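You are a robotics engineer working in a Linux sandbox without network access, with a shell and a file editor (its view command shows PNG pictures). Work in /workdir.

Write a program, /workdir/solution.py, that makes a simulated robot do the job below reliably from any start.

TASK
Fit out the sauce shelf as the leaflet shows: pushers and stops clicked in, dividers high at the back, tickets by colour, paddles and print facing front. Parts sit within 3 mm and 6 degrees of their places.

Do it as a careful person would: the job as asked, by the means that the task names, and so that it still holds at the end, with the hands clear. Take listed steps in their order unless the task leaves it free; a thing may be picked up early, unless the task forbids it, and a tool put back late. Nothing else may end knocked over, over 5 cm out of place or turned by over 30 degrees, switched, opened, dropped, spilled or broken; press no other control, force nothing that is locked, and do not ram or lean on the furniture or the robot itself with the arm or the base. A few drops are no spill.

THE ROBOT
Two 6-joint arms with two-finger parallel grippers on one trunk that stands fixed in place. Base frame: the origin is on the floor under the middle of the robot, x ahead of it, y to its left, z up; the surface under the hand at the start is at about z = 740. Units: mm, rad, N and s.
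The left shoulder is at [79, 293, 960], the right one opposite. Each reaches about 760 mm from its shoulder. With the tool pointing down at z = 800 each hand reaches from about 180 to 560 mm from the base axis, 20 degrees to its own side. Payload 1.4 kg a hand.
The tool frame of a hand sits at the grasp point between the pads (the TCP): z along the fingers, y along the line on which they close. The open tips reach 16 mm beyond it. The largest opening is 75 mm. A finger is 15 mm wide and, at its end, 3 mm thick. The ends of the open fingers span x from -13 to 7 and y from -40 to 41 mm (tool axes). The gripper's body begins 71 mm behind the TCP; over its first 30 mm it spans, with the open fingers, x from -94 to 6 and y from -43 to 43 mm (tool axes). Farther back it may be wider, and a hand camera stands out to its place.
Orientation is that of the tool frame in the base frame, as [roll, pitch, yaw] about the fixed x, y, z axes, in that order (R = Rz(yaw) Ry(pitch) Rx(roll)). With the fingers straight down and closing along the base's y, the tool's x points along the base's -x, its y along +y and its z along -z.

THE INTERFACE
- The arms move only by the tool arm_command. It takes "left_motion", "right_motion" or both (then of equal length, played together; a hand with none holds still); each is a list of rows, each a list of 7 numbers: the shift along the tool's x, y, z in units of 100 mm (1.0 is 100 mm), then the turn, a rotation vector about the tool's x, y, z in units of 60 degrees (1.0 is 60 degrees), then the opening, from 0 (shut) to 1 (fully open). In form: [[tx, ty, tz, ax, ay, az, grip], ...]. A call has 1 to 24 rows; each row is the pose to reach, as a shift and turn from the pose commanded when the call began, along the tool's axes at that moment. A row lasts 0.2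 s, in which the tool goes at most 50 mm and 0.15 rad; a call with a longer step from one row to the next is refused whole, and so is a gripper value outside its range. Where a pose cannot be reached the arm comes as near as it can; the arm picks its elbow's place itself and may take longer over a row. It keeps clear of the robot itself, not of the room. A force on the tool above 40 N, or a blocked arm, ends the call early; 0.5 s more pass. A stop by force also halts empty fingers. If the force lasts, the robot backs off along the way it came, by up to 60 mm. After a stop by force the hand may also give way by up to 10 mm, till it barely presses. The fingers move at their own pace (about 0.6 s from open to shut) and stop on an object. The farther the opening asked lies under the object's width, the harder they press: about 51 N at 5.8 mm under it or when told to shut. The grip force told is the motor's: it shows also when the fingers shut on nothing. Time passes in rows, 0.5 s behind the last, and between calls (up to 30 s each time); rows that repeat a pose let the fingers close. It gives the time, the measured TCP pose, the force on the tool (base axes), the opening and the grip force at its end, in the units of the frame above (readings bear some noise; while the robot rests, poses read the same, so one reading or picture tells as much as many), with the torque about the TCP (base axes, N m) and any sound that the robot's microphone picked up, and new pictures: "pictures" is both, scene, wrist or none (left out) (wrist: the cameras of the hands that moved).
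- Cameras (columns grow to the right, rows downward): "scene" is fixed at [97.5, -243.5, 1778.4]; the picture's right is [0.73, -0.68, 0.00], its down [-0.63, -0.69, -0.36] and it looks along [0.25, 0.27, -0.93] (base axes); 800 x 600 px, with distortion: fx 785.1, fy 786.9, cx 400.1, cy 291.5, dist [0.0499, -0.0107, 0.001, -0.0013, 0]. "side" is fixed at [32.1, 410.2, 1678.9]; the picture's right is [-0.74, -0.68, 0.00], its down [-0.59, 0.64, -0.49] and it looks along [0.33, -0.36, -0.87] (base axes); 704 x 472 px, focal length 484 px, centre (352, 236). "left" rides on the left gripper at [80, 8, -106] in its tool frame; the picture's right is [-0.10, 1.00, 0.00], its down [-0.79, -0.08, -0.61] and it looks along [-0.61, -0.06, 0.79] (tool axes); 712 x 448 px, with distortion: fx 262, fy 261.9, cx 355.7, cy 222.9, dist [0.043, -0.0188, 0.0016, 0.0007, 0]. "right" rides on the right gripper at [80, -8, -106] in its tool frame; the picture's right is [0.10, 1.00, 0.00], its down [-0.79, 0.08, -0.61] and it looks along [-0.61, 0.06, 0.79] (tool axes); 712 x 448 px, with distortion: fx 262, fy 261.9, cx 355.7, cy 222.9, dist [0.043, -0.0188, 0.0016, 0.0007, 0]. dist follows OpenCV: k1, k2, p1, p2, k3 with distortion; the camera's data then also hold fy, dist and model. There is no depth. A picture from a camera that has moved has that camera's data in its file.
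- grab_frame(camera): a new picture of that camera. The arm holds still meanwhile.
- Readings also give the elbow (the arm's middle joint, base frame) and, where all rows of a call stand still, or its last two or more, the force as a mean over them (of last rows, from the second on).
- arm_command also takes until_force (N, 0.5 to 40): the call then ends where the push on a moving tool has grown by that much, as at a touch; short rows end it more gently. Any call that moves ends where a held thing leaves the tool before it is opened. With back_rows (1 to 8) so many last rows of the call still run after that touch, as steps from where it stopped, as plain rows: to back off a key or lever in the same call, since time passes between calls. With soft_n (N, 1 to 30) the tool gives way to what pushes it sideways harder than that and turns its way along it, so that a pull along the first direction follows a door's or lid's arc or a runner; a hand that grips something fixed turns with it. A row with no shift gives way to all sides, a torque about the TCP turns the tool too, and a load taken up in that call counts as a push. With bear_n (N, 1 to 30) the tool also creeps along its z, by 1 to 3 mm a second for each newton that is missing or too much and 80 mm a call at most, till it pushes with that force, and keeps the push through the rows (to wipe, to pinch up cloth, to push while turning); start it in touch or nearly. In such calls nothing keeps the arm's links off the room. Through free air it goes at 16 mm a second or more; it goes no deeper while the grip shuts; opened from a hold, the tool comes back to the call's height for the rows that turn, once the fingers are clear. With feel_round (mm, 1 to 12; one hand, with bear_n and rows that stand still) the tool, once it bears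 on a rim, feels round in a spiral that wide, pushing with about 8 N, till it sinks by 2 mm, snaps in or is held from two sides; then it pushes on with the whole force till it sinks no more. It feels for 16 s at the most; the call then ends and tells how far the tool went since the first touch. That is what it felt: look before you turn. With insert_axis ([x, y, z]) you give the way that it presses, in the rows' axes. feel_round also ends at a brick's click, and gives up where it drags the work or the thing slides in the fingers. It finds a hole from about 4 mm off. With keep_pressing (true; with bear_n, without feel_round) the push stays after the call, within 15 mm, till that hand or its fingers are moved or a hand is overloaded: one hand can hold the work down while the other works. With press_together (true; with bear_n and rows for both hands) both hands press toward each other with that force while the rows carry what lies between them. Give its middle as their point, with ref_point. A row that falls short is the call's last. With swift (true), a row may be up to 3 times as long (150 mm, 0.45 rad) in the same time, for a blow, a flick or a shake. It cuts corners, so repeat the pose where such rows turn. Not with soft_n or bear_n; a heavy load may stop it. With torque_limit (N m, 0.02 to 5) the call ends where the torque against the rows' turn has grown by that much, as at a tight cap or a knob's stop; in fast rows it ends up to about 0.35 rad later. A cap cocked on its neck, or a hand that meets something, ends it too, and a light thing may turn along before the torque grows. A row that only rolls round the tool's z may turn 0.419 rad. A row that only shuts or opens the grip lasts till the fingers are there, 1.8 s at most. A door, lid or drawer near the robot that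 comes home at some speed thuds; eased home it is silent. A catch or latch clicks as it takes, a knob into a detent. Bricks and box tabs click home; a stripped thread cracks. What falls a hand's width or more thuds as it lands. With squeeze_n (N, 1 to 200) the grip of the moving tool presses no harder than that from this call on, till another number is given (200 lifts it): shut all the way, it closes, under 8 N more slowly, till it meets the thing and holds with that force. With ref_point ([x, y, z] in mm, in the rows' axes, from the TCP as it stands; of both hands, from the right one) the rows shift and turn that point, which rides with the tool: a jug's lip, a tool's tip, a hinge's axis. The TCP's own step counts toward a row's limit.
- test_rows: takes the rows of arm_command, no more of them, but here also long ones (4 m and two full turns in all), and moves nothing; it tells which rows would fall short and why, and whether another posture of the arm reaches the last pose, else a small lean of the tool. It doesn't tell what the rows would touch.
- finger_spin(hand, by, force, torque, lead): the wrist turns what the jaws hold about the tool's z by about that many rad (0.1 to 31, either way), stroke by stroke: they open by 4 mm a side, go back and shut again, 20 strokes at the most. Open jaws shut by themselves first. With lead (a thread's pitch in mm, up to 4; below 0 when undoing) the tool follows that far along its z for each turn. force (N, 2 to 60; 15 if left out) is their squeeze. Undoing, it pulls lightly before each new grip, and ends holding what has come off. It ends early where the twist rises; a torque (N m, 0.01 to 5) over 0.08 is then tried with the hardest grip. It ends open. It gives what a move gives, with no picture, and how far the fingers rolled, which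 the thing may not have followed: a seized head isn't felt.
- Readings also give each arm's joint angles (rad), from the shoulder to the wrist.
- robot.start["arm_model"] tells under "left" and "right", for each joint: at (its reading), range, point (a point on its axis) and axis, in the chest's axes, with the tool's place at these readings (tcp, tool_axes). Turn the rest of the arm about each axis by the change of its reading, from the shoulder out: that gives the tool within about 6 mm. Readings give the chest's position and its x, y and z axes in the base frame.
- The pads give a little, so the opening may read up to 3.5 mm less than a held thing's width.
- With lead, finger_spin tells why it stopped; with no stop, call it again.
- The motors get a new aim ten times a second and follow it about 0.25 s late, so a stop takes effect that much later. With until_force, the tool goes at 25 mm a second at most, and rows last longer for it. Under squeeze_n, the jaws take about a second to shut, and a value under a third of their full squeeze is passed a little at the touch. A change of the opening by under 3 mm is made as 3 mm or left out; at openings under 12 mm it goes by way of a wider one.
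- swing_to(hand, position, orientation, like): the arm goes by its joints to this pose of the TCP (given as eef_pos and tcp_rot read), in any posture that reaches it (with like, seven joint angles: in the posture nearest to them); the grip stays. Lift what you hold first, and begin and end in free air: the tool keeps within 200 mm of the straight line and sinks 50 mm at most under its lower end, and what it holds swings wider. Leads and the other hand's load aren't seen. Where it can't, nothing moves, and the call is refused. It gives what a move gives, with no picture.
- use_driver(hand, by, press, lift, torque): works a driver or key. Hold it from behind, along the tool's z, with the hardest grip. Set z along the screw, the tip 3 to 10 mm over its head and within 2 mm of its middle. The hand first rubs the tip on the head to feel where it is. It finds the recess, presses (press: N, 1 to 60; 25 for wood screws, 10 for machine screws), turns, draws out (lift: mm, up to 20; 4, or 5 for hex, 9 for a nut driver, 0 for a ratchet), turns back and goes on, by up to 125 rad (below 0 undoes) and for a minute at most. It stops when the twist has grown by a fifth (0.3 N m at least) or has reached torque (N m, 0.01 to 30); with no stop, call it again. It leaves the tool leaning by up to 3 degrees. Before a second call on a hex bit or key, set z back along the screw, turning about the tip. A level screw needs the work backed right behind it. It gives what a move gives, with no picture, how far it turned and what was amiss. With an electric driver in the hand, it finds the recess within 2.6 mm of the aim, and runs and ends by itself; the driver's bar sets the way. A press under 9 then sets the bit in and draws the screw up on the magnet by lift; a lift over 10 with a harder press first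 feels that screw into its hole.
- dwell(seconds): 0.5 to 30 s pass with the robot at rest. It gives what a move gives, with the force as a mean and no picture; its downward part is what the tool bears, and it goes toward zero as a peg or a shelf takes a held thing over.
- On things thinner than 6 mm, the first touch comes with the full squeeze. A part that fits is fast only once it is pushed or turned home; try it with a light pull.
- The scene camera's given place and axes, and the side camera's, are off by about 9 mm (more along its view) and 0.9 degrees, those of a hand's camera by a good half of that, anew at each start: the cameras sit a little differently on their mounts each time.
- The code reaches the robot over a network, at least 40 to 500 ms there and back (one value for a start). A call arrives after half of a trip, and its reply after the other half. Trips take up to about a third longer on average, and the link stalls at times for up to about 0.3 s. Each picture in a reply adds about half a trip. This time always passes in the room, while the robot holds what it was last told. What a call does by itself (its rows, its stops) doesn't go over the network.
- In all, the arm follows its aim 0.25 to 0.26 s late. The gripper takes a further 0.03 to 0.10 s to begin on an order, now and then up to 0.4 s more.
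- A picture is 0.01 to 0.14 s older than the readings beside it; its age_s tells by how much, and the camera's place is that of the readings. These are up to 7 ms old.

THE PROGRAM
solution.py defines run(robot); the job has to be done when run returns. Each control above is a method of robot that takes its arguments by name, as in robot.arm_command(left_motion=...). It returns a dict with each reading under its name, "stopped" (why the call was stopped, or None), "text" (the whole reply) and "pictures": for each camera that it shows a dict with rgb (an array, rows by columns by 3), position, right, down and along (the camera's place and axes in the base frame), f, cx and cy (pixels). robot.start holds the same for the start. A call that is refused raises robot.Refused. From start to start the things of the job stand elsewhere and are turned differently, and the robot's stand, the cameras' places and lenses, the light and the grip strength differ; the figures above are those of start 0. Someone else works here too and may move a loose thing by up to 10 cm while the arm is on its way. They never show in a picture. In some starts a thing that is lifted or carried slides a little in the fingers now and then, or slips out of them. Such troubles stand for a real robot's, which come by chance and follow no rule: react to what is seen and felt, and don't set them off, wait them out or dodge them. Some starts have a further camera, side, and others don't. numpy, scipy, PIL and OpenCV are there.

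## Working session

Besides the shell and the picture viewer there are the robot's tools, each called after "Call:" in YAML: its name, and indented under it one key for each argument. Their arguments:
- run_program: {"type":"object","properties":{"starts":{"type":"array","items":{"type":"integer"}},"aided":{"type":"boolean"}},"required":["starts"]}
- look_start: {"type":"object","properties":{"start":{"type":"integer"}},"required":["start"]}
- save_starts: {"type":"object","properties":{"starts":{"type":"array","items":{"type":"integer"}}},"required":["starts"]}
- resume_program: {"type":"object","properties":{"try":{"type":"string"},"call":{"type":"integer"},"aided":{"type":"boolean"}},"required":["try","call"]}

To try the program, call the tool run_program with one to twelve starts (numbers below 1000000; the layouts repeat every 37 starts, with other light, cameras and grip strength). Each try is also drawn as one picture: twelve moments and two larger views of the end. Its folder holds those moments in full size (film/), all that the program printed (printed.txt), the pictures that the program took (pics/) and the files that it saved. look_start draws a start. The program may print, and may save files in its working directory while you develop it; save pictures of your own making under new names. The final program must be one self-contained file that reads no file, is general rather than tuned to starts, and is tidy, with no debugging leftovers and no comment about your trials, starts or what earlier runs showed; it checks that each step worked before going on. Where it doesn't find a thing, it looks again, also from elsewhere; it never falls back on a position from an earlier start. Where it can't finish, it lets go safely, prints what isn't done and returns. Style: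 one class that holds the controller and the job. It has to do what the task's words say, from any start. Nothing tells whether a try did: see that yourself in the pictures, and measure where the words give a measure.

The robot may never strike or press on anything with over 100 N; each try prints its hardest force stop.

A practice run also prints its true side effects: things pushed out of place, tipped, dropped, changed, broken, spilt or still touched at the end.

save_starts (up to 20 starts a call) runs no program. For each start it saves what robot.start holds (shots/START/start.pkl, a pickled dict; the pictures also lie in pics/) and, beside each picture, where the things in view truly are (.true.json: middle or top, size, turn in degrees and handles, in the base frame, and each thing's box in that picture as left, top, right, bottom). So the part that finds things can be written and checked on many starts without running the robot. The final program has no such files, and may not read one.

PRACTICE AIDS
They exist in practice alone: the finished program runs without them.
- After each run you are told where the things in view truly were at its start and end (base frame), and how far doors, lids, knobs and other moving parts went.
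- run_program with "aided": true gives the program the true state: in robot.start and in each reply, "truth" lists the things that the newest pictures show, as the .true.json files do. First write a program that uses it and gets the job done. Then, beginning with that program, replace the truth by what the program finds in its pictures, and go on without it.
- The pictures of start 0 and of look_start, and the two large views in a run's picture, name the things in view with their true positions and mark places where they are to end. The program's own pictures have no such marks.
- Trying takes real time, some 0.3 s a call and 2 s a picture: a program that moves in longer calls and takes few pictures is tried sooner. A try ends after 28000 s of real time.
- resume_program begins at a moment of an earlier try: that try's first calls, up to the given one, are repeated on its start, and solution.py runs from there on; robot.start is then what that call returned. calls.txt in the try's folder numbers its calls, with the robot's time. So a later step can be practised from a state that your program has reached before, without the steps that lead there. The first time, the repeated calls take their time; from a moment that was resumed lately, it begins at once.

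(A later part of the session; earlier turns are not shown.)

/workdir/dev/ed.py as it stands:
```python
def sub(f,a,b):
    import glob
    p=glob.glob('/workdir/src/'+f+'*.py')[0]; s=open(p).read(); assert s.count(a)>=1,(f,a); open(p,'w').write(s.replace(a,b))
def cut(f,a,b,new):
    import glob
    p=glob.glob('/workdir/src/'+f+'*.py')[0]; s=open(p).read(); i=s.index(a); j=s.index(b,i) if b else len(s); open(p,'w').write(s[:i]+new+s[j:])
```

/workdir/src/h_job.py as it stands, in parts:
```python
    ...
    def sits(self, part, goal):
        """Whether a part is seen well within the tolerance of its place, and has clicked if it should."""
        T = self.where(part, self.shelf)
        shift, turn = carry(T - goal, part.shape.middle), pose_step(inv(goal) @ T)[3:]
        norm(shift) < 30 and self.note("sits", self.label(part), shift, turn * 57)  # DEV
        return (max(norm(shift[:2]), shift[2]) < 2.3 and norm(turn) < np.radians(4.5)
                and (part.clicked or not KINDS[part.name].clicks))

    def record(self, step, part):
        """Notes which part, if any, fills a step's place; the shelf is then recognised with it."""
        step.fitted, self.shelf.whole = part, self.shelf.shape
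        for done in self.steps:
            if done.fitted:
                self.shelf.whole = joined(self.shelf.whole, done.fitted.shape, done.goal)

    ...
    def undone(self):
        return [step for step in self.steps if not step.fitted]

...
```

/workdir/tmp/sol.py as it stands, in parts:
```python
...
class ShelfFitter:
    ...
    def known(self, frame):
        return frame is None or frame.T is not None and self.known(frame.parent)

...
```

```bash
cd /workdir && sed -n 1,420p src/h_job.py
```

```text
    # ------------------------------------------------------------ finding things

    def views_round(self, centre, things):
        """Pictures of a spot from three sides, taken with the nearer hand, which measures the things."""
        arm = self.left if centre[1] > 0 else self.right
        self.engage(arm)
        arm.gap, views, way = 0., [], centre - arm.chain.origin[:2]
        outward = pose(*arm.chain.origin[:2], TABLE_Z, np.degrees(np.arctan2(way[1], way[0])))
        for back, aside in ((95, 160), (185, 0), (95, -160)):
            out = np.clip(norm(way) - back, 150, 350)
            yaw = np.degrees(np.arctan2(-aside, max(norm(way) - out, 80)))
            pitch = np.degrees(np.arctan2(np.hypot(aside, norm(way) - out), 250)) - 22
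            hand = outward @ tool_pose(out, aside, 0, yaw, pitch) @ pose(*-arm.camera.T[:3, 3])
            self.travel(arm, self.raised(arm, hand, 145))
            views.append(self.look(arm, *things))
        return views

    def sight(self, thing):
        """Seeks a thing with the fixed cameras."""
        for arm in self.arms:
            self.park(arm)
        for camera in self.cameras.values():
            view = self.snap(camera)
            if self.search([view], thing, (470, 0), 500):
                self.observe(view, thing, .55)
                self.loosen(thing, on_table(thing.T, 4, 1))
                return True
        return False

    def spots_for(self, thing):
        """Where to look for a thing: where it was last, where the fixed cameras see it, then all over the table."""
        if thing.last is not None:
            yield carry(thing.last, thing.shape.middle)[:2]
        if self.sight(thing):
            spot, thing.T = carry(thing.T, thing.shape.middle)[:2], None
            yield spot
        yield from np.array([(280., -280.), (480., -280.), (360., 0.), (280., 280.), (480., 280.)])

    def find(self, thing):
        """Finds a thing that hasn't been seen yet, or wasn't where it had been."""
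        thing.doubted = False
        if self.known(thing):
            thing.last = self.where(thing)
            self.loosen(thing, on_table(thing.T, 4, 2) if thing in self.holders else spread(3, 3, 3, 3, 3, 3))
        elif thing in self.holders and self.sight(thing):
            return
        enough = .65 if thing in self.holders else .8
        for spot in self.spots_for(thing):
            views = self.views_round(spot, [thing] if self.known(thing) else [])
            if self.known(thing) and self.agreement(views, thing, self.where(thing)) > enough:
                return
            self.put(thing, None, None)
            for other in self.holders + self.pushers:
                if other.T is None and self.search(views, other, spot, 260):
                    self.observe(views[-1], other, .55)
            if thing.T is None and thing in self.parts and thing.last is not None:
                self.search_fallen(views, thing, spot)
            if self.known(thing):
                return
        raise RuntimeError(f"a {thing.name} is nowhere to be seen")

    def calibrate(self, arm):
        """Shows the hand's camera its fingers and the shelf in several postures."""
        self.engage(arm)
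        x, y = self.shelf.T[:2, 3]
        postures = ((70, 60, 170, 0, 10, 75), (20, 110, 130, 65, 15, 35),
                    (130, 40, 110, -15, 0, 8), (40, 60, 120, 5, 32, 55))
        for number, (back, aside, up, yaw, pitch, gap) in enumerate(postures):
            arm.gap = gap
            self.travel(arm, tool_pose(x - back, y + arm.sense * aside, TABLE_Z + up, -arm.sense * yaw, pitch))
            view = self.snap(arm.camera)
            self.observe(view, arm.hand, .55)
            if number == 0:
                self.accept(view, self.best_fit(view, self.shelf, spread(3, 3, 3, 1, 1, 1)), .55)
            for thing in self.holders:
                self.observe(view, thing)
        arm.calibrated = True

    def take_stock(self):
        """Calibrates the arms and finds what is unknown; a lost part waits until its like are out of the way."""
        for thing in self.holders:
            if thing.doubted or thing.T is None:
                self.find(thing)
        for arm in self.arms:
            if not arm.calibrated:
                self.calibrate(arm)
        for thing in self.parts:
            if thing.doubted or thing.T is None and thing.last is None:
                self.find(thing)
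        if not self.table.any():
            corners = np.vstack([carry(self.where(thing), thing.shape.corners) for thing in self.things()])
            self.table = ConvexHull(corners[:, :2]).equations

    # ------------------------------------------------------------ the job

    def slide_shelf(self, shift):
        """With the fingertips, draws the shelf nearer by its front rail or pushes it back by its front."""
        way, track, force = np.sign(shift), self.shelf.T, 7.
        arm = self.left if track[1, 3] > 0 else self.right
        if way > 0:
            touch = pose(-123, 0, 26, pitch=-20) @ tool_pose(0, 0, 0, -90 * arm.sense)
            heading, arm.gap = np.array((1, 0, 0)), 0.
        else:
            touch = tool_pose(-66, 0, 28.5, pitch=20)
            heading, arm.gap = np.array((-1, 0, -.3)), FULL_GAP
        self.engage(arm)
        self.travel(arm, track @ pose(-12 * way, 0, 30) @ touch)
        self.require(arm, self.shelf)
        track, done, trim = self.shelf.T, 0., np.zeros(2)
        self.settle(arm, track @ pose(-8 * way) @ touch, 1.5, 8)
        self.glide(arm, track @ touch, 4)
        while (shift - done) * way > 5 and force < 22:
            step = np.clip(shift - done, -12, 12)
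            hands = [pose(done + ahead, *trim) @ track @ touch for ahead in np.linspace(0, step, 4)]
            self.play(arm, [self.lean(arm, self.angles_for(arm, T), force * heading, T[:3, 3]) for T in hands])
            self.shelf.T = pose((self.where(arm.hand, self.shelf) - touch)[0, 3]) @ self.shelf.T
            self.loosen(self.shelf, on_table(self.shelf.T, 3, 1))
            self.require(arm, self.shelf)
            went = (self.shelf.T - track)[0, 3] - done
            done, self.drawn = done + went, self.drawn - went
            trim = np.clip(trim - .3 * (self.where(arm.hand) - track @ touch)[1:3, 3], -8, 8)
            force = max(force + 1.6 * (1 - went / step), 1)
            self.note("slide", float(done), float(force), pose_step(inv(track) @ self.shelf.T) * [1, 1, 1, 57, 57, 57], (self.where(arm.hand, self.shelf) - touch)[:3, 3])  # DEV
        self.relax(arm)
        self.glide(arm, self.shelf.T @ pose(-12 * way, 0, 4) @ touch, 6)
        if force >= 22:
            raise RuntimeError("the shelf doesn't slide")

    def position_shelf(self):
        """Slides the shelf to where both its front and its back are in easy reach, once nothing stands in the way."""
        shift = np.clip(SHELF_REACH - (self.shelf.T - self.left.base.T)[0, 3], *np.add(SHELF_TRAVEL, self.drawn))
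        loose = np.vstack([carry(thing.T, thing.shape.corners) for thing in self.things()
                           if thing.parent is None and thing is not self.shelf])
        if abs(shift) > 18 and distance(self.shelf.shape.solids, carry(inv(pose(shift) @ self.shelf.T), loose)) > 6:
            self.slide_shelf(shift)

    def sits(self, part, goal):
        """Whether a part is seen well within the tolerance of its place, and has clicked if it should."""
        T = self.where(part, self.shelf)
        shift, turn = carry(T - goal, part.shape.middle), pose_step(inv(goal) @ T)[3:]
        norm(shift) < 30 and self.note("sits", self.label(part), shift, turn * 57)  # DEV
        return (max(norm(shift[:2]), shift[2]) < 2.3 and norm(turn) < np.radians(4.5)
                and (part.clicked or not KINDS[part.name].clicks))

    def record(self, step, part):
        """Notes which part, if any, fills a step's place; the shelf is then recognised with it."""
        step.fitted, self.shelf.whole = part, self.shelf.shape
        for done in self.steps:
            if done.fitted:
                self.shelf.whole = joined(self.shelf.whole, done.fitted.shape, done.goal)

    def choose(self):
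        """The best move for the next step, or else for a later one with the same kind of part."""
        due = [part for part in self.parts if part.name == self.undone()[0].parts[0].name and part not in self.fitted()]
        for planner, step in itertools.product((self.plan, self.plan_pick, self.plan_drag), self.undone()):
            parts = [part for part in step.parts if part in due and self.known(part)]
            there = [part for part in parts if norm((self.where(part, self.shelf) - step.goal)[:3, 3]) < 25]
            plans = [planner(part, step.goal) for part in there or parts]
            if any(plans):
                return step, min(filter(None, plans), key=lambda move: move.cost)
        for part in due:
            part.doubted = True
        raise RuntimeError(f"there is no {due[0].name} that a hand can bring to its place")

    def advance(self):
        """Makes the next move toward filling a step's place; a part that won't go there is taken back."""
        self.inspected = False
        if not any(arm.load for arm in self.arms):
            for step in self.undone():
                for part in step.parts:
                    if self.known(part) and self.sits(part, step.goal):
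                        return self.record(step, part)
            if all(part.name == "pusher" for part in self.parts if part.parent is self.shelf):
                self.position_shelf()
            self.step, self.move = step, move = self.choose()
            if move.target is None:
                return self.drag(move.arm, move.part, move.grasp, move.way)
            self.note("move", self.label(move.part), move.arm.side, "cost", float(move.cost), move.grasp.T[:3, 3], move.grasp.T[:3, 2], "to", *(["other hand"] if move.target[1] is None else move.target[1][:3, [3, 0]].T), move.target[1] is step.goal)  # DEV
            self.grip(move.arm, move.part, move.grasp)
            if not (move.target[1] is step.goal and self.is_in(move.part, *move.target)):
                self.lift(move.arm)
        step, move = self.step, self.move
        move.tries += 1
        if move.tries % 3 == 0:
            move.source, move.target = move.target, move.source
            move.part.shunned.append((move.arm, move.grasp))
        if move.target[1] is step.goal:
            self.seat(move.arm, *move.target)
            missing = self.look(move.arm, self.shelf, move.part).missing
            self.record(step, move.part)
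            if missing or not self.sits(move.part, step.goal):
                self.inspect()
        elif move.target[1] is None:
            self.hand_over(move.arm, step.goal)
        elif move.part.name == "pusher" or not move.target[0]:
            self.set_down(move.arm, *move.target)
        else:
            self.seat(move.arm, *move.target)

    def inspect(self):
        """Looks at the shelf from both sides and, a few times at most, reopens a step whose part isn't in its place."""
        steps, missing = [step for step in self.steps if step.fitted], []
        for step in steps:
            self.put(step.fitted, self.shelf, step.goal, in_seat(step.fitted))
        for arm in self.arms:
            self.engage(arm)
            arm.gap, spot = FULL_GAP, tool_pose(-85, 150 * arm.sense, 205, -25 * arm.sense, 22)
            self.travel(arm, self.raised(arm, self.shelf.T @ spot, 0))
            missing += self.look(arm, self.shelf, *self.fitted()).missing
        for step in steps:
            lost = missing.count(step.fitted) == 2
            step.faulty = lost or not self.sits(step.fitted, step.goal)
            if step.faulty and step.repeats < MOST_REPEATS:
                step.fitted.doubted, step.repeats = lost, step.repeats + 1
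                self.record(step, None)
        if len(self.fitted()) < len(steps):
            raise RuntimeError(f"a {self.undone()[0].parts[0].name} doesn't sit right")
        self.inspected = True

    def undone(self):
        return [step for step in self.steps if not step.fitted]

    def proceed(self):
        """Does the next piece of the job; False once there is none left."""
        self.note("mark", len(self.fitted()))  # DEV
        self.take_stock()
        if self.undone():
            self.advance()
        elif not self.inspected:
            self.inspect()
        elif self.drawn > 30:
            self.inspected = False
            self.slide_shelf(self.drawn - 8)
        else:
            return False
        return True

    def attempt(self, action, *arguments):
        """Runs an action; if it meets with a mishap, backs both hands off and gives None."""
        try:
            return action(*arguments)
        except (RuntimeError, self.robot.Refused) as mishap:
            print("Mishap:", mishap)
            self.note("MISHAP", str(mishap))  # DEV
            self.mishaps += 1
        for arm in self.arms if action != self.back_off else ():
            self.attempt(self.back_off, arm)
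        return None

    def wind_up(self):
        """Empties and parks the hands, returns the shelf if that is still due, and tells what isn't done."""
        for arm in self.arms:
            if arm.load:
                self.attempt(self.set_down, arm, *self.move.source)
        if self.drawn > 30 and self.known(self.shelf) and not any(arm.load for arm in self.arms):
            self.attempt(self.slide_shelf, self.drawn - 8)
        for arm in self.arms:
            self.attempt(self.park, arm)
        if self.undone():
            print("Not fitted:", ", ".join(step.parts[0].name for step in self.undone()))
        unproven = [step.fitted.name for step in self.steps if step.fitted and (step.faulty or not self.inspected)]
        if unproven:
            print("Fitted, but not passed by a last inspection:", ", ".join(unproven))
        if self.drawn > 30:
            print("The shelf has not been pushed back to its place.")

    def work(self):
        for _ in range(MOST_MOVES):
            if self.attempt(self.proceed) is False or self.mishaps >= MOST_MISHAPS:
                break
        self.wind_up()


def run(robot):
    ShelfFitter(robot).work()
```

```bash
cd /workdir && export OMP_NUM_THREADS=1 && python - <<'E'
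import sys
sys.path.insert(0,'dev')
from ed import sub
sub('h', '''            for step in self.undone():
                for part in step.parts:
                    if self.known(part) and self.sits(part, step.goal):
                        return self.record(step, part)
''', '''            for step, part in ((step, part) for step in self.undone() for part in step.parts):
                if self.known(part) and self.sits(part, step.goal):
                    return self.record(step, part)
''')
E
cat src/a_geometry.py src/b_shapes.py
```

```text
"""Fits out the sauce shelf in the leaflet's order: pushers, stops, dividers, tickets, header.

One Kalman filter holds the errors of both arms, the cameras' mounts and the pose of every thing.
Each picture refines it by fitting the things' outlines to the edges seen.  Lengths are in mm.
"""
import functools
import itertools
from types import SimpleNamespace as Record

import cv2
import numpy as np
from numpy.linalg import inv, norm
from scipy.spatial import ConvexHull
from scipy.spatial.transform import Rotation


# ---------------------------------------------------------------- poses

def pose(x=0., y=0., z=0., yaw=0., pitch=0., roll=0.):
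    """A 4x4 pose from a place and angles in degrees."""
    T = np.eye(4)
    T[:3, :3] = Rotation.from_euler("xyz", [roll, pitch, yaw], degrees=True).as_matrix()
    T[:3, 3] = x, y, z
    return T


def tool_pose(x, y, z, yaw=0., pitch=0.):
    """A hand that points down and, by pitch, ahead; its camera is behind it."""
    return pose(x, y, z, yaw, 180 - pitch)


def step_pose(step):
    """The pose that a small step (a shift and a rotation vector, made together) leads to."""
    turn = np.array(step[3:], float)
    T = np.eye(4)
    T[:3, :3] = cv2.Rodrigues(turn)[0]
    T[:3, 3] = cv2.Rodrigues(turn / 2)[0] @ step[:3]
    return T


def pose_step(T):
    turn = Rotation.from_matrix(T[:3, :3]).as_rotvec()
    return np.r_[T[:3, 3] @ cv2.Rodrigues(turn / 2)[0], turn]


def adjoint(T):
    """Turns a small step in the frame T into the same step in T's parent frame."""
    A = np.zeros((6, 6))
    A[:3, :3] = A[3:, 3:] = T[:3, :3]
    A[:3, 3:] = np.cross(T[:3, 3], T[:3, :3].T).T
    return A


def carry(T, points):
    return np.asarray(points, float) @ T[:3, :3].T + T[:3, 3]


def unit(v):
    return v / (norm(v, axis=-1, keepdims=True) + 1e-9)


def spread(x, y, z, roll, pitch, yaw):
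    """The covariance of a pose from its deviations in mm and degrees."""
    return np.diag(np.r_[x, y, z, np.radians([roll, pitch, yaw])] ** 2)


def seen_from(T, cov):
    """A covariance of steps in a frame, as one of steps in the frame T that lies in it."""
    return adjoint(inv(T)) @ cov @ adjoint(inv(T)).T


def on_table(T, shift, turn):
    """The covariance of the pose T of a thing that may have slid and turned on a level surface."""
    return seen_from(pose(*-T[:3, 3]) @ T, spread(shift, shift, .05, .02, .02, turn))


def in_hand(T, shift, turn):
    """The covariance of the pose T of a thing that may have slid and turned between the pads."""
    return seen_from(T, spread(shift, .1, shift, .1, turn, .1))


# ---------------------------------------------------------------- arm kinematics

STIFFNESS = np.array([80., 80., 80., 10., 10., 10.])       # of the joints' servos, N m / rad
FRICTION = np.array([4.5, 15., 11., 10., 6., 6.]) / 1000   # how far from its aim a joint can stick, rad
TRAIL = np.array([2.5, 14., 8., 6., 6., 5.]) / 1000       # how far behind its aim it comes to rest, rad
LINK_MASSES = (0., 1.4, .9, .45, .4, .7)                   # kg
JOINT_AXES = np.eye(3)[[2, 1, 1, 1, 0, 2]]


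def arm_chain(model, chest):
    """Link lengths and joint ranges of an arm, with all angles zero when it points straight up."""
    moving = [i for i, axis in enumerate(model["axis"]) if norm(axis) > .5]
    points, axes, at, ranges = (np.array(model[key])[moving] for key in ("point", "axis", "at", "range"))
    tool = pose(*np.add(model["tcp"], chest))
    tool[:3, :3] = Rotation.from_matrix(np.transpose(model["tool_axes"])).as_matrix()
    points = points + chest
    wrist = points[5] + axes[5] * ((points[4] - points[5]) @ axes[5])
    links = np.zeros((6, 3))
    links[0, 0] = norm((points[1] - points[0])[:2])
    links[1:4, 2] = norm(np.diff([*points[1:4], wrist], axis=0), axis=1)
    links[5] = (tool[:3, 3] - wrist) @ tool[:3, :3]
    chain = Record(origin=np.r_[points[0, :2], points[1, 2]], links=links)
    q = joint_angles(chain, tool)
    sense = np.sign((forward(chain, q)[1][3:].T * axes).sum(1))
    chain.low, chain.high = np.sort(q[:, None] + sense[:, None] * (ranges - at[:, None])).T
    chain.low[2] = max(chain.low[2], .1)
    return chain


def forward(chain, q):
    """The tool's pose, the joints' twists (6x6) and the torques that gravity puts on the joints."""
    T, origins, axes = pose(*chain.origin), [chain.origin], []
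    for axis, angle, link in zip(JOINT_AXES, q, chain.links):
        axes.append(T[:3, :3] @ axis)
        T[:3, :3] = T[:3, :3] @ cv2.Rodrigues(axis * angle)[0]
        T[:3, 3] += T[:3, :3] @ link
        origins.append(T[:3, 3].copy())
    origins = np.array(origins)
    twists = np.c_[np.cross(origins[:6], axes), axes].T
    weights = np.outer(LINK_MASSES, [0, 0, -9.81e-3])
    loads = np.c_[weights, np.cross((origins[:6] + origins[1:]) / 2, weights)]
    return T, twists, np.tril(loads @ twists).sum(0)


def joint_angles(chain, T, straightest=1.):
    """The joint angles, elbow up, for one tool pose or many; out of reach the elbow is nearly straight."""
    R = T[..., :3, :3]
    x, y, z = np.moveaxis(T[..., :3, 3] - R @ chain.links[5] - chain.origin, -1, 0)
    upper, fore, last = chain.links[1:4, 2]
    swing = np.arctan2(y, x)
    cos, sin = np.cos(swing)[..., None], np.sin(swing)[..., None]
    ahead, aside, up = cos * R[..., 0, :] + sin * R[..., 1, :], cos * R[..., 1, :] - sin * R[..., 0, :], R[..., 2, :]
    lean = np.arctan2(ahead[..., 2], up[..., 2]) % (2 * np.pi)
    hinge = np.cos(lean)[..., None] * ahead - np.sin(lean)[..., None] * up
    out, rise = np.hypot(x, y) - chain.links[0, 0] - last * np.sin(lean), z - last * np.cos(lean)
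    elbow = np.arccos(np.clip((out ** 2 + rise ** 2 - upper ** 2 - fore ** 2) / (2 * upper * fore), -1, straightest))
    shoulder = np.arctan2(out, rise) - np.arctan2(fore * np.sin(elbow), upper + fore * np.cos(elbow))
    return np.stack([swing, shoulder, elbow, lean - shoulder - elbow, -np.arcsin(np.clip(aside[..., 2], -1, 1)),
                     np.arctan2(-hinge[..., 1], hinge[..., 0])], -1)


# ---------------------------------------------------------------- shapes

TABLE_Z = 740.
COLOURS = dict(table=(80, 110, 95), white=(225, 220, 205), wood=(205, 165, 105), clear=(200, 200, 215),
               black=(40, 42, 50), steel=(150, 155, 170), slot=(70, 60, 45), blue=(30, 60, 140),
               red=(200, 45, 45), green=(50, 150, 60), yellow=(215, 185, 30), shade=(120, 90, 60),
               label=(215, 215, 230), room=(190, 190, 190))
LANES = dict(yellow=-88, green=0, red=88)
DIVIDER_ROWS = (-132, -44, 44, 132)
PRINT = dict(ticket=([-2.5], range(-16, 17), range(27, 33)), header=([-5], range(-64, 65, 4), range(95, 106, 2)))
SHELF_REACH, SHELF_TRAVEL = 395., (-100., 36.)
MOST_MOVES, MOST_MISHAPS, MOST_REPEATS = 100, 16, 3
FULL_GAP, GRASP_PLAY, RELEASE_PLAY = 75., 13., 8.


def solid(corners, colour, radius=0., spacing=2.5):
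    """A convex body: its bounding planes, and points along its edges, which may be rounded."""
    corners = np.array(corners, float)
    hull = ConvexHull(corners)
    planes = np.unique(hull.equations.round(6), axis=0)
    touches = np.abs(corners @ planes[:, :3].T + planes[:, 3]) < 1e-3
    edges = []
    for a, b in itertools.combinations(range(len(corners)), 2):
        faces, along = planes[touches[a] & touches[b], :3], corners[b] - corners[a]
        length = norm(along) - 2 * max(radius, .7)
        if len(faces) == 2 and length > 0:
            count = int(length / spacing) + 1
            points = corners[a] + along / 2 + np.outer((np.arange(count) + .5) / count - .5, unit(along) * length)
            edges.append(np.c_[points, np.tile([*unit(along), *faces.ravel(), radius], (count, 1))])
    return Record(corners=corners, planes=planes, edges=edges, colour=np.array(COLOURS[colour], float),
                  volume=hull.volume, centre=corners.mean(0), size=norm(corners - corners.mean(0), axis=1).max(),
                  finish=(colour, radius, spacing))


def box(xs, ys, zs, colour, radius=0., spacing=2.5):
    return solid(list(itertools.product(xs, ys, zs)), colour, radius, spacing)


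def span(middle, width):
    return middle - width / 2, middle + width / 2


def shape(traced, untraced=(), by_hue=False):
    """Joins solids to a shape. The edges of the traced ones are sought in pictures, by hue alone if told so."""
    edges = [(number, edge) for number, body in enumerate(traced) for edge in body.edges]
    table = np.vstack([np.c_[edge, np.tile([number, line], (len(edge), 1))]
                       for line, (number, edge) in enumerate(edges)])
    solids = [*traced, *untraced]
    middle = np.average([body.centre for body in solids], 0, [body.volume for body in solids])
    return Record(solids=solids, traced=traced, untraced=untraced, middle=middle, by_hue=by_hue, held=None, loose=None,
                  corners=np.vstack([body.corners for body in solids]), points=table[:, :3], along=table[:, 3:6],
                  faces=table[:, 6:12].reshape(-1, 2, 3), radius=table[:, 12:13], owner=table[:, 13].astype(int),
                  line=table[:, 14].astype(int))


def joined(form, addition, T):
    """A shape with another one added to it at the pose T."""
    traced, untraced = ([solid(carry(T, body.corners), *body.finish) for body in bodies]
                        for bodies in (addition.traced, addition.untraced))
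    return shape([*form.traced, *traced], [*form.untraced, *untraced])


def shelf_shape():
    """Like every part's frame, the shelf's has x toward the back, y to the left and its origin at the foot."""
    solids = [box((-115, 115), (-150, 150), (1.5, 10), "white", .7, 5),
              box((-115, -70), (-150, 150), (6, 22), "white", 0, 4),
              box((78, 115), (-150, 150), (6, 22), "white", 0, 4)]
    slots = [(x, y, 20.8, 5.8) for x in (-93, 93) for y in DIVIDER_ROWS] + [(101, y, 10.8, 10.8) for y in (-88, 88)]
    studs = []
    for colour, y in LANES.items():
        solids.append(box((-70, 78), span(y, 40.2), (10, 14), colour, 1.1, 4))
        studs.append(box(span(48, 14), span(y, 14), (12, 24), "steel", 1.5))
        slots += [(-79, y, 5.8, 60.8), (-106, y, 5.8, 56.8)]
    return shape(solids + [box(span(x, a), span(y, b), (22, 22.02), "slot") for x, y, a, b in slots], studs)


def rack_shape(length, width):
    sides = span(0, length), span(0, width)
    return shape([box(*sides, (11.8, 12), "wood", 0, 4)], [box(*sides, (0, 11.8), "shade")])


def pusher_shape():
    coil = [(-1 + 12 * np.cos(a), y, 29 + 12 * np.sin(a)) for a in np.arange(10) * np.pi / 5 for y in (-11, 11)]
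    return shape([box((-22, -17), (-26, 26), (0, 58), "black", 2, 1.5),
                  box((-19, 17), (-17, 17), (0, 16), "black", .3, 1.5),
                  box((-19, 12), (12, 17), (13, 44), "black", 2, 1.5),
                  box((-19, 12), (-17, -12), (13, 44), "black", 2, 1.5)], [solid(coil, "steel")])


def post(x, y, length, width, height, colour, radius):
    """An upright with a bevelled foot."""
    return solid([(a, b, z) for z, bevel in ((0, 3), (1.5, 0), (height, 0))
                  for a in span(x, length - bevel) for b in span(y, width - bevel)], colour, radius, 1.5)


def stop_shape():
    return shape([post(0, 0, 5, 60, 52, "clear", .8)])


def ticket_shape(colour):
    """In the hand, its top lies in the shade of the fingers, and its price box is traced instead."""
    form = shape([post(0, 0, 5, 56, 36, colour, .8)], by_hue=True)
    price = box((-2.55, -2.5), span(0, 26.9), (14.4, 23.6), "label", 0, 1.2)
    top = box(span(0, 5), span(0, 56), (26, 36), colour)
    form.held = shape([post(0, 0, 5, 56, 28, colour, .8), price], [top], by_hue=True)
    return form


def divider_shape():
    profile = ((-104, 11), (104, 11), (104, 68), (53, 68), (-104, 40))
    return shape([solid([(x, y, z) for x, z in profile for y in (-2.5, 2.5)], "clear", 1)]
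                 + [post(x, 0, 20, 5, 13, "clear", .7) for x in (-93, 93)])


def header_shape():
    """Lying in its own shade on the table, it is best told by its hue."""
    form = shape([box((-5, 5), (-100, 100), (79, 120), "blue", 2)]
                 + [post(0, y, 10, 10, 85, "blue", 1.2) for y in (-88, 88)])
    form.loose = shape(form.solids, by_hue=True)
    return form


@functools.lru_cache(maxsize=None)
def hand_shape(gap, sense):
    """The gripper in its tool frame: two fingers, each with a root and a toothed bar, and the body."""
    sections = ((14.5, -9.2, 0, 2.8), (-8, -27.6, .7, 5.8), (-49.5, -60.2, 2, 21.9))     # z, back, inner, outer
    fingers = [solid([(x, side * (gap / 2 + y), z) for z, back, *ys in piece for x in (back, 6.5) for y in ys],
                     "black", 0, 1.5) for side in (-1, 1) for piece in (sections[:2], sections[1:])]
    rest = [box((-94, 6), (-43, 43), (-200, -71), "black")]
    for side, xs in ((sense, (-25, -10)), (-sense, (-78, -63))):
        rest += [box((-78, 0), side * np.add(gap / 2, (2, 25)), (-72, -49), "black"),
                 box(xs, side * np.add(gap / 2, (-42, 2)), (-72, -56), "black")]
    return shape(fingers, rest)


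def ahead_of_robot(points):
    """How far points stay ahead of the robot's mounting plate and, above it, of the arms' bases."""
    return (points[:, 0] - np.interp(points[:, 2], (860, 875), (160, 140))).min()


def stances(form, step):
    """The poses in which a shape lies firmly on the plane z = 0, turned in steps of so many degrees."""
    poses = []
    for plane in np.unique(ConvexHull(form.corners).equations.round(6), axis=0):
        T = pose(pitch=np.degrees(np.arcsin(plane[0])), roll=np.degrees(np.arctan2(-plane[1], -plane[2])))
        corners = carry(T, form.corners - form.middle)
        height = -corners[:, 2].min()
        if -ConvexHull(corners[corners[:, 2] < .01 - height, :2]).equations[:, 2].max() > .3 * height:
            poses += [pose(z=height, yaw=yaw) @ T @ pose(*-form.middle) for yaw in range(0, 360, step)]
    return poses


def filling(form, count, random):
    """Random points inside a shape."""
    points = random.uniform(form.corners.min(0), form.corners.max(0), (6 * count, 3))
    return np.array([point for point in points if distance(form.solids, point[None]) < 0][:count])


def entry(body, eye, rays, grow=0.):
    """Where the rays (eye + t * ray) enter a solid: t, or infinity for those that miss it."""
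    room = -(body.planes[:, :3] @ eye + body.planes[:, 3] - grow)
    rate = rays @ body.planes[:, :3].T + 1e-12
    t = room / rate
    near, far = np.where(rate < 0, t, 0).max(1), np.where(rate > 0, t, np.inf).min(1)
    return np.where((near < far) & (far > 0), near, np.inf)


def cast(placed, eye, rays):
    """Depth and colour along rays through (shape, pose, growth) triples; the table lies behind them."""
    depth, colour = np.full(len(rays), np.inf), np.tile(np.array(COLOURS["table"], float), (len(rays), 1))
    for form, T, grow in placed:
        start, local = carry(inv(T), eye), rays @ T[:3, :3]
        heading = unit(local)
        for body in form.solids:
            to = body.centre - start
            near = np.flatnonzero(to @ to - (heading @ to) ** 2 < (body.size + 2 * abs(grow)) ** 2)
            if len(near):
                t = entry(body, start, local[near], grow)
                first = t < depth[near]
                depth[near[first]], colour[near[first]] = t[first], body.colour
    return depth, colour


def distance(solids, points):
    """About how far the nearest of the points lies outside the solids."""
    return min((points @ body.planes[:, :3].T + body.planes[:, 3]).max(1).min() for body in solids)


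def separation(solids, form, T):
    """About how far a shape at the pose T is from the solids."""
    return min(distance(solids, carry(T, np.vstack([form.points[::2], form.corners]))),
               distance(form.solids, carry(inv(T), np.vstack([body.corners for body in solids]))))


def tightness(room):
    """The cost of working with so little room."""
    return (6 / min(room, 6)) ** 2 - 1 if room > .5 else np.inf


# ---------------------------------------------------------------- pictures

def project(view, points):
    """Pixels of points that are given in the camera's frame."""
    xy = points[..., :2] / np.maximum(points[..., 2:], 1e-3)
    r2 = np.minimum((xy ** 2).sum(-1, keepdims=True), 3.2)
    k1, k2, p1, p2 = view.dist[:4]
    bent = xy * (1 + k1 * r2 + k2 * r2 ** 2 + 2 * np.clip(xy, -2, 2) @ [[p2], [p1]]) + r2 * [p2, p1]
    return np.clip(bent * view.focal + view.centre, -9999, 9999)


def in_frame(view, pixels):
    return ((pixels > 4) & (pixels < np.array(view.image.shape[1::-1]) - 5)).all(-1)


def sample(image, pixels):
    return cv2.remap(image, pixels.astype(np.float32), None, cv2.INTER_LINEAR, borderMode=cv2.BORDER_REPLICATE)


def trace(view, rim, T):
    """An outline's pixels and outward normals, and how a step of its pose moves it along them."""
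    pixels = project(view, carry(T, rim.points))
    slope = np.stack([project(view, carry(T, rim.points + .01 * e)) - pixels for e in np.eye(3)], 2) / .01
    normals = unit(np.einsum("nij,nj->ni", slope, rim.along)) @ [[0, 1], [-1, 0]]
    normals *= np.sign(np.einsum("ni,nij,nj->n", normals, slope, rim.outward))[:, None]
    rate = np.einsum("ni,nij->nj", normals, slope)
    grain = np.maximum(1, norm(rate, axis=1, keepdims=True) / 3)        # very near edges count in coarser pixels
    return pixels, normals * grain, np.c_[rate, np.cross(rim.points, rate)] / grain


def seek_edges(view, rim, pixels, normals, reach):
    """Offset and strength of the expected change of colour along each normal."""
    steps = np.arange(-reach - 1.5, reach + 1.51, .5)
    lines = pixels[:, None] + normals[:, None] * steps[:, None]
    aside = (normals @ [[0, 1], [-1, 0]])[:, None]
    profile = np.einsum("nsc,nc->ns", sum(sample(view.image, lines + k * aside) for k in (-1, 0, 1)) / 3, rim.contrast)
    fall, steps = (profile[:, :-4] - profile[:, 4:]) / 2, steps[3:-3]
    fall[rim.faint] = np.maximum(fall, -.6 * fall)[rim.faint]
    peaks = np.where((fall[:, 1:-1] >= fall[:, :-2]) & (fall[:, 1:-1] > fall[:, 2:]), fall[:, 1:-1], 0).clip(0)
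    rows, best = np.arange(len(pixels)), (np.sqrt(peaks) * np.exp(-.5 * (steps / reach) ** 2)).argmax(1)
    a, b, c = (fall[rows, best + k] for k in range(3))
    return steps[best] + np.clip((a - c) / np.minimum(a - 2 * b + c, -1e-6), -1, 1) / 4, peaks[rows, best]


def tone(colour):
    """Colours on a scale on which hue counts more than brightness."""
    colour = np.log(colour + 25, dtype=np.float32)
    return colour - .65 * colour.mean(-1, keepdims=True)


def likeness(ground, model, mask):
    """The correlation of a masked model with a picture at every shift."""
    mask = mask / mask.sum()
    model = model - np.tensordot(mask, model, 2)

    def mean(image, weights):
        return cv2.matchTemplate(np.ascontiguousarray(image), weights, cv2.TM_CCORR)

    variance = mean((ground ** 2).sum(2), mask) - sum(mean(ground[..., c], mask) ** 2 for c in range(3))
    power = np.tensordot(mask, model ** 2, 2).sum()
    return mean(ground, model * mask[..., None]) / np.sqrt((variance.clip(0) + .15 * power) * power)


def distinct(matches, thing, shift, turn):
    """Drops each (score, pose) that lies within shift and turn of a better one."""
    kept = []
    for score, T in matches:
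        if all(norm(carry(T - U, thing.shape.middle)) > shift or norm(pose_step(inv(U) @ T)[3:]) > turn
               for _, U in kept):
            kept.append((score, T))
        if len(kept) == 8:
            break
    return kept


# ---------------------------------------------------------------- how the parts are held and seated

def grasps(*holds):
    """Tool poses in a part's frame, all round each hold: (place of the pads, yaw of the hand, width, cost)."""
    return [Record(T=tool_pose(*place, yaw + turn, pitch) @ pose(3, 0, -3), width=width, cost=cost, by_tips=False)
            for place, yaw, width, cost in holds for turn in (0, 180) for pitch in np.arange(-135, 136, 7.5)]


def nips(facing, *holds):
    """Tool poses that come at a plate's faces and take its edges by the fingertips: (place, spin, width) each."""
    return [Record(T=pose(*place, facing + side, 90) @ pose(yaw=spin + turn, z=-abs(tilt) / 8)
                   @ pose(pitch=tilt) @ pose(1.4, 0, -14.5), width=width, cost=abs(tilt) / 10, by_tips=True)
            for place, spin, width in holds for side in (0, 180) for turn in (0, 180) for tilt in range(-36, 37, 12)]


KINDS = dict(
    pusher=Record(depth=10, clicks=True, feet=[(0, -15, 0), (0, 15, 0)], wiggle=.7, nips=[],
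                  grasps=grasps(((4, 0, 36), 0, 34, 0), ((-19.5, 0, 48), 0, 52, 1),
                                ((-5, 12, 33), 90, 34, 6), ((-5, -12, 33), 90, 34, 6))),
    stop=Record(depth=12, clicks=True, feet=[(0, -30, 0), (0, 30, 0)], wiggle=.7,
                grasps=grasps(((0, 0, 42), 0, 60, 0)),
                nips=nips(0, ((0, 0, 12), 0, 60), *(((0, y, 26), 90, 52) for y in (-16, 0, 16)))),
    ticket=Record(depth=12, clicks=False, feet=[(0, -28, 0), (0, 28, 0)], wiggle=.7,
                  grasps=grasps(((-2, 0, 33), 0, 56, 0)),
                  nips=nips(0, ((0, 0, 7), 0, 56), *(((0, y, 18), 90, 36) for y in (-14, 0, 14)))),
    divider=Record(depth=11, clicks=False, feet=[(-93, 0, 0), (93, 0, 0)], wiggle=1.1,
                   grasps=grasps(((10, 0, 50), 0, 5, 0), ((38, 0, 57), 0, 5, .3), ((-35, 0, 42), 0, 5, .6),
                                 ((15, 0, 56), 0, 5, 1)),
                   nips=nips(90, *(((x, 0, (low + high) / 2), 90, high - low) for x, low, high in (
                       (-93, 0, 43.2), (-70, 11, 47.3), (-45, 11, 51.8), (10, 11, 61.6), (68, 11, 68))))),
    header=Record(depth=12, clicks=False, feet=[(0, -88, 0), (0, 88, 0)], wiggle=1.1,
                  grasps=grasps(*(((0, y, 108), 90, 10, abs(y) / 50) for y in range(-75, 76, 25))),
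                  nips=nips(0, *(((0, y, 99.5), 90, 41) for y in (-50, 0, 50)))))


def in_seat(part):
    """The covariance of the pose of a part in its seat, where it may stand high or lean about its feet."""
    hinge = np.r_[0, 0, 0, unit(np.array(KINDS[part.name].feet[1]))]
    return spread(.4, .4, 1.5, .8, .8, .4) + np.outer(hinge, hinge) * np.radians(3) ** 2
```

```bash
cd /workdir && cat src/c_filter.py src/e_motion.py
```

```text
class ShelfFitter:
    """The controller and the job."""

    def __init__(self, robot):
        self.robot, self.reading = robot, robot.start
        self.cov = np.zeros((0, 0))
        self.frames, self.drawn, self.inspected, self.mishaps = [], 0., False, 0
        self.table, self.step, self.move = np.zeros((1, 3)), None, None
        self.random = np.random.default_rng(0)
        self.left, self.right = self.arms = [self.new_arm("left", 1), self.new_arm("right", -1)]
        self.cameras = {name: self.new_frame(name, T=self.camera_pose(picture), cov=spread(10, 10, 15, 1, 1, 1))
                        for name, picture in robot.start["pictures"].items() if name in ("scene", "side")}
        self.shelf = self.new_frame("shelf", shelf_shape())
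        self.small_rack = self.new_frame("rack", rack_shape(156.8, 184.8))
        self.long_rack = self.new_frame("rack", rack_shape(230.4, 210.4))
        self.pushers = [self.new_frame("pusher", pusher_shape()) for _ in LANES]
        self.stops = [self.new_part("stop", stop_shape(), self.small_rack, pose(x, 48)) for x in (-60, 0, 60)]
        self.tickets = [self.new_part("ticket", ticket_shape(colour), self.small_rack, pose(x, -48))
                        for x, colour in ((0, "red"), (60, "green"), (-60, "yellow"))]
        self.dividers = [self.new_part("divider", divider_shape(), self.long_rack, pose(0, y, 1))
                         for y in (-84, -42, 0, 42)]
        self.header = self.new_part("header", header_shape(), self.long_rack, pose(0, 88, yaw=90))
        self.holders = [self.shelf, self.small_rack, self.long_rack]
        self.parts = [*self.pushers, *self.stops, *self.dividers, *self.tickets, self.header]
        lanes = LANES["red"], LANES["green"], LANES["yellow"]
        self.steps = [Record(parts=parts, goal=goal, fitted=None, faulty=False, repeats=0) for parts, goal in (
            *((self.pushers, pose(48, y, 14)) for y in lanes),
            *((self.stops, pose(-79, y, 10)) for y in lanes),
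            *((self.dividers, pose(0, y, 11)) for y in DIVIDER_ROWS),
            *(([ticket], pose(-106, y, 10)) for ticket, y in zip(self.tickets, lanes)),
            ([self.header], pose(101, 0, 10)))]

    # ------------------------------------------------------------ the filter

    def new_states(self, cov):
        first = len(self.cov)
        self.cov = np.pad(self.cov, (0, len(cov)))
        self.cov[first:, first:] = cov
        return slice(first, len(self.cov))

    def new_frame(self, name, form=None, parent=None, T=None, cov=np.zeros((6, 6))):
        """Something with an uncertain pose T in its parent's frame; T is None until it has been found."""
        self.frames.append(Record(states=self.new_states(cov), name=name, shape=form, whole=None, parent=parent, T=T,
                                  last=None, arm=None, doubted=False, clicked=False, shunned=[]))
        return self.frames[-1]

    def new_part(self, name, form, rack, T):
        return self.new_frame(name, form, rack, T, spread(.4, .4, .2, 1, 1, .5))

    def new_arm(self, side, sense):
        """An arm's joints are each off by an offset, a flex under load, some play and a rest that drifts."""
        arm = Record(side=side, sense=sense, load=None, calibrated=False, gap=FULL_GAP,
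                     chain=arm_chain(self.reading["arm_model"][side], self.reading["chest position"]),
                     errors=np.zeros((4, 6)), bias=np.zeros(6), drift=np.array([1.2, 1.2, 1.2, 2.5, 2.5, 3]) / 1000)
        arm.errors[1:3] = np.array([[1, 1, 1, 12, 12, 12], [2, .5, .5, 1, 2, 2]]) / 1000
        deviations = np.r_[20, 20, 20, 60, 60, 60, .5, .5, .5, 6, 6, 6, 1, 1, 1, 2, 2, 2, arm.drift * 1000] / 1000
        arm.states = self.new_states(np.diag(deviations ** 2))
        arm.q = arm.aim = joint_angles(arm.chain, self.read_pose(arm))
        arm.base = self.new_frame("base", T=pose(*arm.chain.origin), cov=spread(4, 4, 6, .6, .6, .1))
        arm.hand = self.new_frame("hand", hand_shape(arm.gap, sense), arm.base, np.eye(4))
        arm.hand.arm = arm
        mount = inv(self.read_pose(arm)) @ self.camera_pose(self.reading["pictures"][side])
        arm.camera = self.new_frame(side, None, arm.hand, mount, spread(4, 4, 6, .5, .5, .5))
        arm.housing = box(*mount[:3, 3:] + [(-18, 22), (-22, 22), (-25, 15)], "black")
        return arm

    def read_pose(self, arm):
        roll, pitch, yaw = np.degrees(self.reading[arm.side + "_tcp_rot"])
        return pose(*self.reading[arm.side + "_eef_pos"], yaw, pitch, roll)

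    @staticmethod
    def camera_pose(picture):
        T = pose(*picture["position"])
        T[:3, :3] = Rotation.from_matrix(np.transpose([picture[k] for k in ("right", "down", "along")])).as_matrix()
        return T

    @staticmethod
    def causes(arm, q, lead):
        """What each of a joint's four errors is multiplied by, at q with the aim ahead of it by lead."""
        torque = forward(arm.chain, q)[2] - STIFFNESS * lead
        return np.array([np.ones(6), torque, np.clip(torque / STIFFNESS / FRICTION, -1, 1), np.ones(6)])

    def linearise(self, frame):
        """A frame's pose in the room, and the step that an error of each state would give it."""
        if frame is None:
            return np.eye(4), np.zeros((6, len(self.cov)))
        T, slope = self.linearise(frame.parent)
        if frame.arm:
            arm = frame.arm
            causes = self.causes(arm, arm.q, arm.aim - arm.bias - arm.q)
            tool, twists, _ = forward(arm.chain, arm.q + (causes * arm.errors).sum(0))
            T = T @ pose(*-arm.chain.origin)
            slope[:, arm.states] = np.tile(adjoint(T) @ twists, 4) * causes.ravel()
            T = T @ tool
        T = T @ frame.T
        slope[:, frame.states] = adjoint(T)
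        return T, slope

    def relation(self, frame, other):
        """A frame's pose in another's, and its slope by the states, as steps in the frame itself."""
        (T, slope), (U, other_slope) = self.linearise(frame), self.linearise(other)
        return inv(U) @ T, adjoint(inv(T)) @ (slope - other_slope)

    def where(self, frame, other=None):
        if other is None and not frame.arm:
            return self.where(frame.parent) @ frame.T if frame.parent else frame.T
        return self.relation(frame, other)[0]

    def correct(self, slope, weight, pull, noise):
        """Takes in a measured step, given by its information matrix and vector and by further noise."""
        gain = self.cov @ slope.T @ inv(np.eye(6) + weight @ (slope @ self.cov @ slope.T + noise))
        change = gain @ pull
        self.cov -= gain @ weight @ slope @ self.cov
        self.cov = (self.cov + self.cov.T) / 2
        for arm in self.arms:
            arm.errors += change[arm.states].reshape(4, 6)
        for frame in self.frames:
            if frame.T is not None:
                frame.T = frame.T @ step_pose(change[frame.states])

    def loosen(self, frame, cov):
        self.cov[frame.states, frame.states] += cov

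    def put(self, frame, parent, T, cov=np.zeros((6, 6))):
        """Forgets what was known of a frame and sets it anew."""
        frame.parent, frame.T = parent, T
        self.cov[frame.states] = self.cov[:, frame.states] = 0
        self.loosen(frame, cov)

    def hand_to(self, frame, parent, cov):
        """From now on the frame rides on another parent."""
        frame.T, slope = self.relation(frame, parent)
        frame.parent = parent
        change = np.eye(len(self.cov))
        change[frame.states] = slope
        self.cov = change @ self.cov @ change.T
        self.loosen(frame, cov)

    def take_reading(self, reading):
        self.reading = reading
        for arm in self.arms:
            if arm.load and "snap" in str(reading.get("heard")):
                arm.load.clicked = True
            q = joint_angles(arm.chain, self.read_pose(arm))
            keep = np.exp(-np.abs(q - arm.q) / .3 - norm(q - arm.q) / 1.5 - .01)
            rest = np.arange(arm.states.stop - 6, arm.states.stop)
            self.cov[rest] *= keep[:, None]
            self.cov[:, rest] *= keep
            self.cov[rest, rest] += (1 - keep ** 2) * arm.drift ** 2
            arm.errors[3] *= keep
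            arm.q = q

    def known(self, frame):
        return frame is None or frame.T is not None and self.known(frame.parent)

    def held(self, thing):
        return any(arm.load is thing for arm in self.arms)

    def fitted(self):
        return [step.fitted for step in self.steps if step.fitted]

    def things(self):
        return [frame for frame in self.frames if frame.shape and not frame.arm and self.known(frame)]

    # ------------------------------------------------------------ moving

    def play(self, arm, aims):
        """Runs the arm through joint aims, a row each."""
        poses, last = [forward(arm.chain, arm.aim)[0]], arm.aim
        for aim in aims:
            step = inv(poses[-1]) @ forward(arm.chain, aim)[0]
            rows = int(max(norm(step[:3, 3]) / 42, norm(pose_step(step)[3:]) / .135)) + 1
            poses += [forward(arm.chain, q)[0] for q in np.linspace(last, aim, rows + 1)[1:]]
            last = aim
        arm.aim = last
        for first in range(0, len(poses) - 1, 24):
            steps = [inv(poses[first]) @ T for T in poses[first + 1:first + 25]]
            rows = [[*T[:3, 3] / 100, *pose_step(T)[3:] / np.radians(60), arm.gap / FULL_GAP] for T in steps]
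            self.take_reading(self.robot.arm_command(**{arm.side + "_motion": np.array(rows).tolist()}))
            if self.reading["stopped"] or "out of reach" in self.reading["text"]:
                self.note("stopped", [l for l in self.reading["text"].split("\n") if not l.startswith(("left_", "right_", "chest"))], aims[-1])  # DEV
                reason = self.reading["stopped"] or "out of reach"
                for halted in self.arms:
                    if halted is arm or halted.side in reason:
                        self.regain_aim(halted)
                raise RuntimeError(f"the {arm.side} arm stopped short ({reason})")

    def regain_aim(self, arm):
        """Rows count from the last aim, which a stop leaves unknown; an absolute order sets it again."""
        place, turn, angles = (self.reading[arm.side + key] for key in ("_eef_pos", "_tcp_rot", "_joint angles"))
        arm.aim, arm.bias = arm.q, np.zeros(6)
        self.take_reading(self.robot.swing_to(hand=arm.side, position=place, orientation=turn, like=angles))

    def angles_for(self, arm, T):
        """The joint readings at which the hand truly has the pose T."""
        q = joint_angles(arm.chain, pose(*arm.chain.origin) @ inv(arm.base.T) @ T, .975)
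        q = q - (self.causes(arm, q, 0) * arm.errors).sum(0)
        return np.clip(q, arm.chain.low + .06, arm.chain.high - .06)

    def follow(self, arm, path):
        """Moves through joint angles, aiming beyond them by what friction holds back, and learns how much that is."""
        heading = np.tanh(np.diff([arm.q, *path], axis=0) / .0007)
        self.play(arm, path + arm.bias + TRAIL * heading)
        if norm((forward(arm.chain, path[-1])[0] - self.read_pose(arm))[:3, 3]) > 24:
            raise RuntimeError(f"something is in the {arm.side} hand's way")
        miss = np.clip(path[-1] - arm.q, -.015, .015) * np.abs(heading[-1])
        arm.bias = np.clip(arm.bias + .45 * miss, -.04, .04)

    def glide(self, arm, T, pace=25.):
        """Moves the hand along a straight line, by about pace mm a row."""
        start = self.where(arm.hand)
        turn, shift = pose_step(inv(start) @ T)[3:], T[:3, 3] - start[:3, 3]
        rows = int(max(norm(shift), 220 * norm(turn)) / pace) + 1
        self.follow(arm, np.array([
            self.angles_for(arm, pose(*shift * share) @ start @ step_pose(np.r_[0, 0, 0, turn * share]))
            for share in np.linspace(0, 1, rows + 1)[1:]]))

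    def settle(self, arm, T, tolerance, pace, points=((0, 0, 0),)):
        """Glides to T and corrects until the points of the hand are within tolerance of their places."""
        for _ in range(4):
            self.glide(arm, T, pace)
            miss = carry(T - self.where(arm.hand), points)
            self.note("settle", miss[0], (self.angles_for(arm, T) - arm.q) * 1000, arm.bias * 1000)  # DEV
            if norm(miss * (1, 1, .5), axis=1).max() < tolerance:
                break

    def raised(self, arm, T, height):
        """T, moved clear of the robot and by height over the table, and tipped forward if it is out of reach."""
        corners = [arm.hand.shape.corners, arm.housing.corners]
        if arm.load:
            corners.append(carry(arm.load.T, arm.load.shape.corners))
        pivot = pose(*(T @ arm.load.T if arm.load else T)[:3, 3])
        for pitch in range(0, 46, 3):
            U = pivot @ pose(pitch=-pitch) @ inv(pivot) @ T
            points = carry(U, np.vstack(corners))
            U = pose(max(0, -ahead_of_robot(points)), 0, max(0, TABLE_Z + height - points[:, 2].min())) @ U
            if norm((self.hand_at(arm, self.angles_for(arm, pose(4, 0, 4) @ U)) - pose(4, 0, 4) @ U)[:3, 3]) < 1:
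                break
        return U

    def travel(self, arm, T):
        """Goes up, across above everything, and down to T."""
        here = self.where(arm.hand)
        way = np.linspace(here[:2, 3], T[:2, 3], 8)
        corners = np.vstack([[*way[0], TABLE_Z + 58]] + [carry(self.where(thing), thing.shape.corners)
                                                         for thing in self.things() if thing is not arm.load])
        height = corners[norm(corners[:, None, :2] - way, axis=2).min(1) < 200, 2].max() - TABLE_Z + 24
        start, end = self.raised(arm, here, height), self.raised(arm, T, height)
        if start[2, 3] > here[2, 3] + 5:
            self.glide(arm, start)
        goal = self.angles_for(arm, end)
        path = np.linspace(arm.q, goal, int(np.abs(goal - arm.q).max() / .08) + 2)[1:-1]
        self.follow(arm, np.array([*(self.angles_for(arm, self.raised(arm, self.hand_at(arm, q), height))
                                     for q in path), goal]))
        if end[2, 3] > T[2, 3] + 1:
            self.glide(arm, T)

    def hand_at(self, arm, q):
        """The hand's true pose at the joint readings q."""
        tool = forward(arm.chain, q + (self.causes(arm, q, 0) * arm.errors).sum(0))[0]
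        return arm.base.T @ pose(*-arm.chain.origin) @ tool

    def open_to(self, arm, gap):
        arm.gap = float(np.clip(gap, 0, FULL_GAP))
        self.play(arm, [arm.aim] * 2)

    def park(self, arm):
        spot = tool_pose(245, arm.sense * 500, TABLE_Z + 220, yaw=arm.sense * 30)
        if norm((self.where(arm.hand) - spot)[:3, 3]) > 60:
            self.travel(arm, spot)

    def engage(self, arm):
        """Gives an arm the room to work."""
        self.park(self.other(arm))

    def other(self, arm):
        return self.left if arm is self.right else self.right

    def lean(self, arm, q, forces, points):
        """The aim at which the arm, held at q, pushes with forces at points of the room."""
        wrench = np.c_[np.atleast_2d(forces), np.cross(np.atleast_2d(points), forces)].sum(0)
        return q + arm.bias + forward(arm.chain, q)[1].T @ wrench / 1000 / STIFFNESS

    def cramp(self, arm, aim, margin=3.):
        """By how much an aim has the hand nearer to the robot than the arm would follow."""
        corners = np.vstack([arm.hand.shape.corners, arm.housing.corners])
        return max(0, margin - ahead_of_robot(carry(forward(arm.chain, aim)[0], corners)))

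    def eased(self, arm, aim, down):
        """An aim that presses with the force down, and leans ahead as far as it must to stay clear of the robot."""
        for _ in range(20):
            if self.cramp(arm, aim, 2 + down / 4):
                aim = self.lean(arm, aim - arm.bias, (.2 + down / 100, 0, 0), self.where(arm.hand)[:3, 3])
        return aim
```

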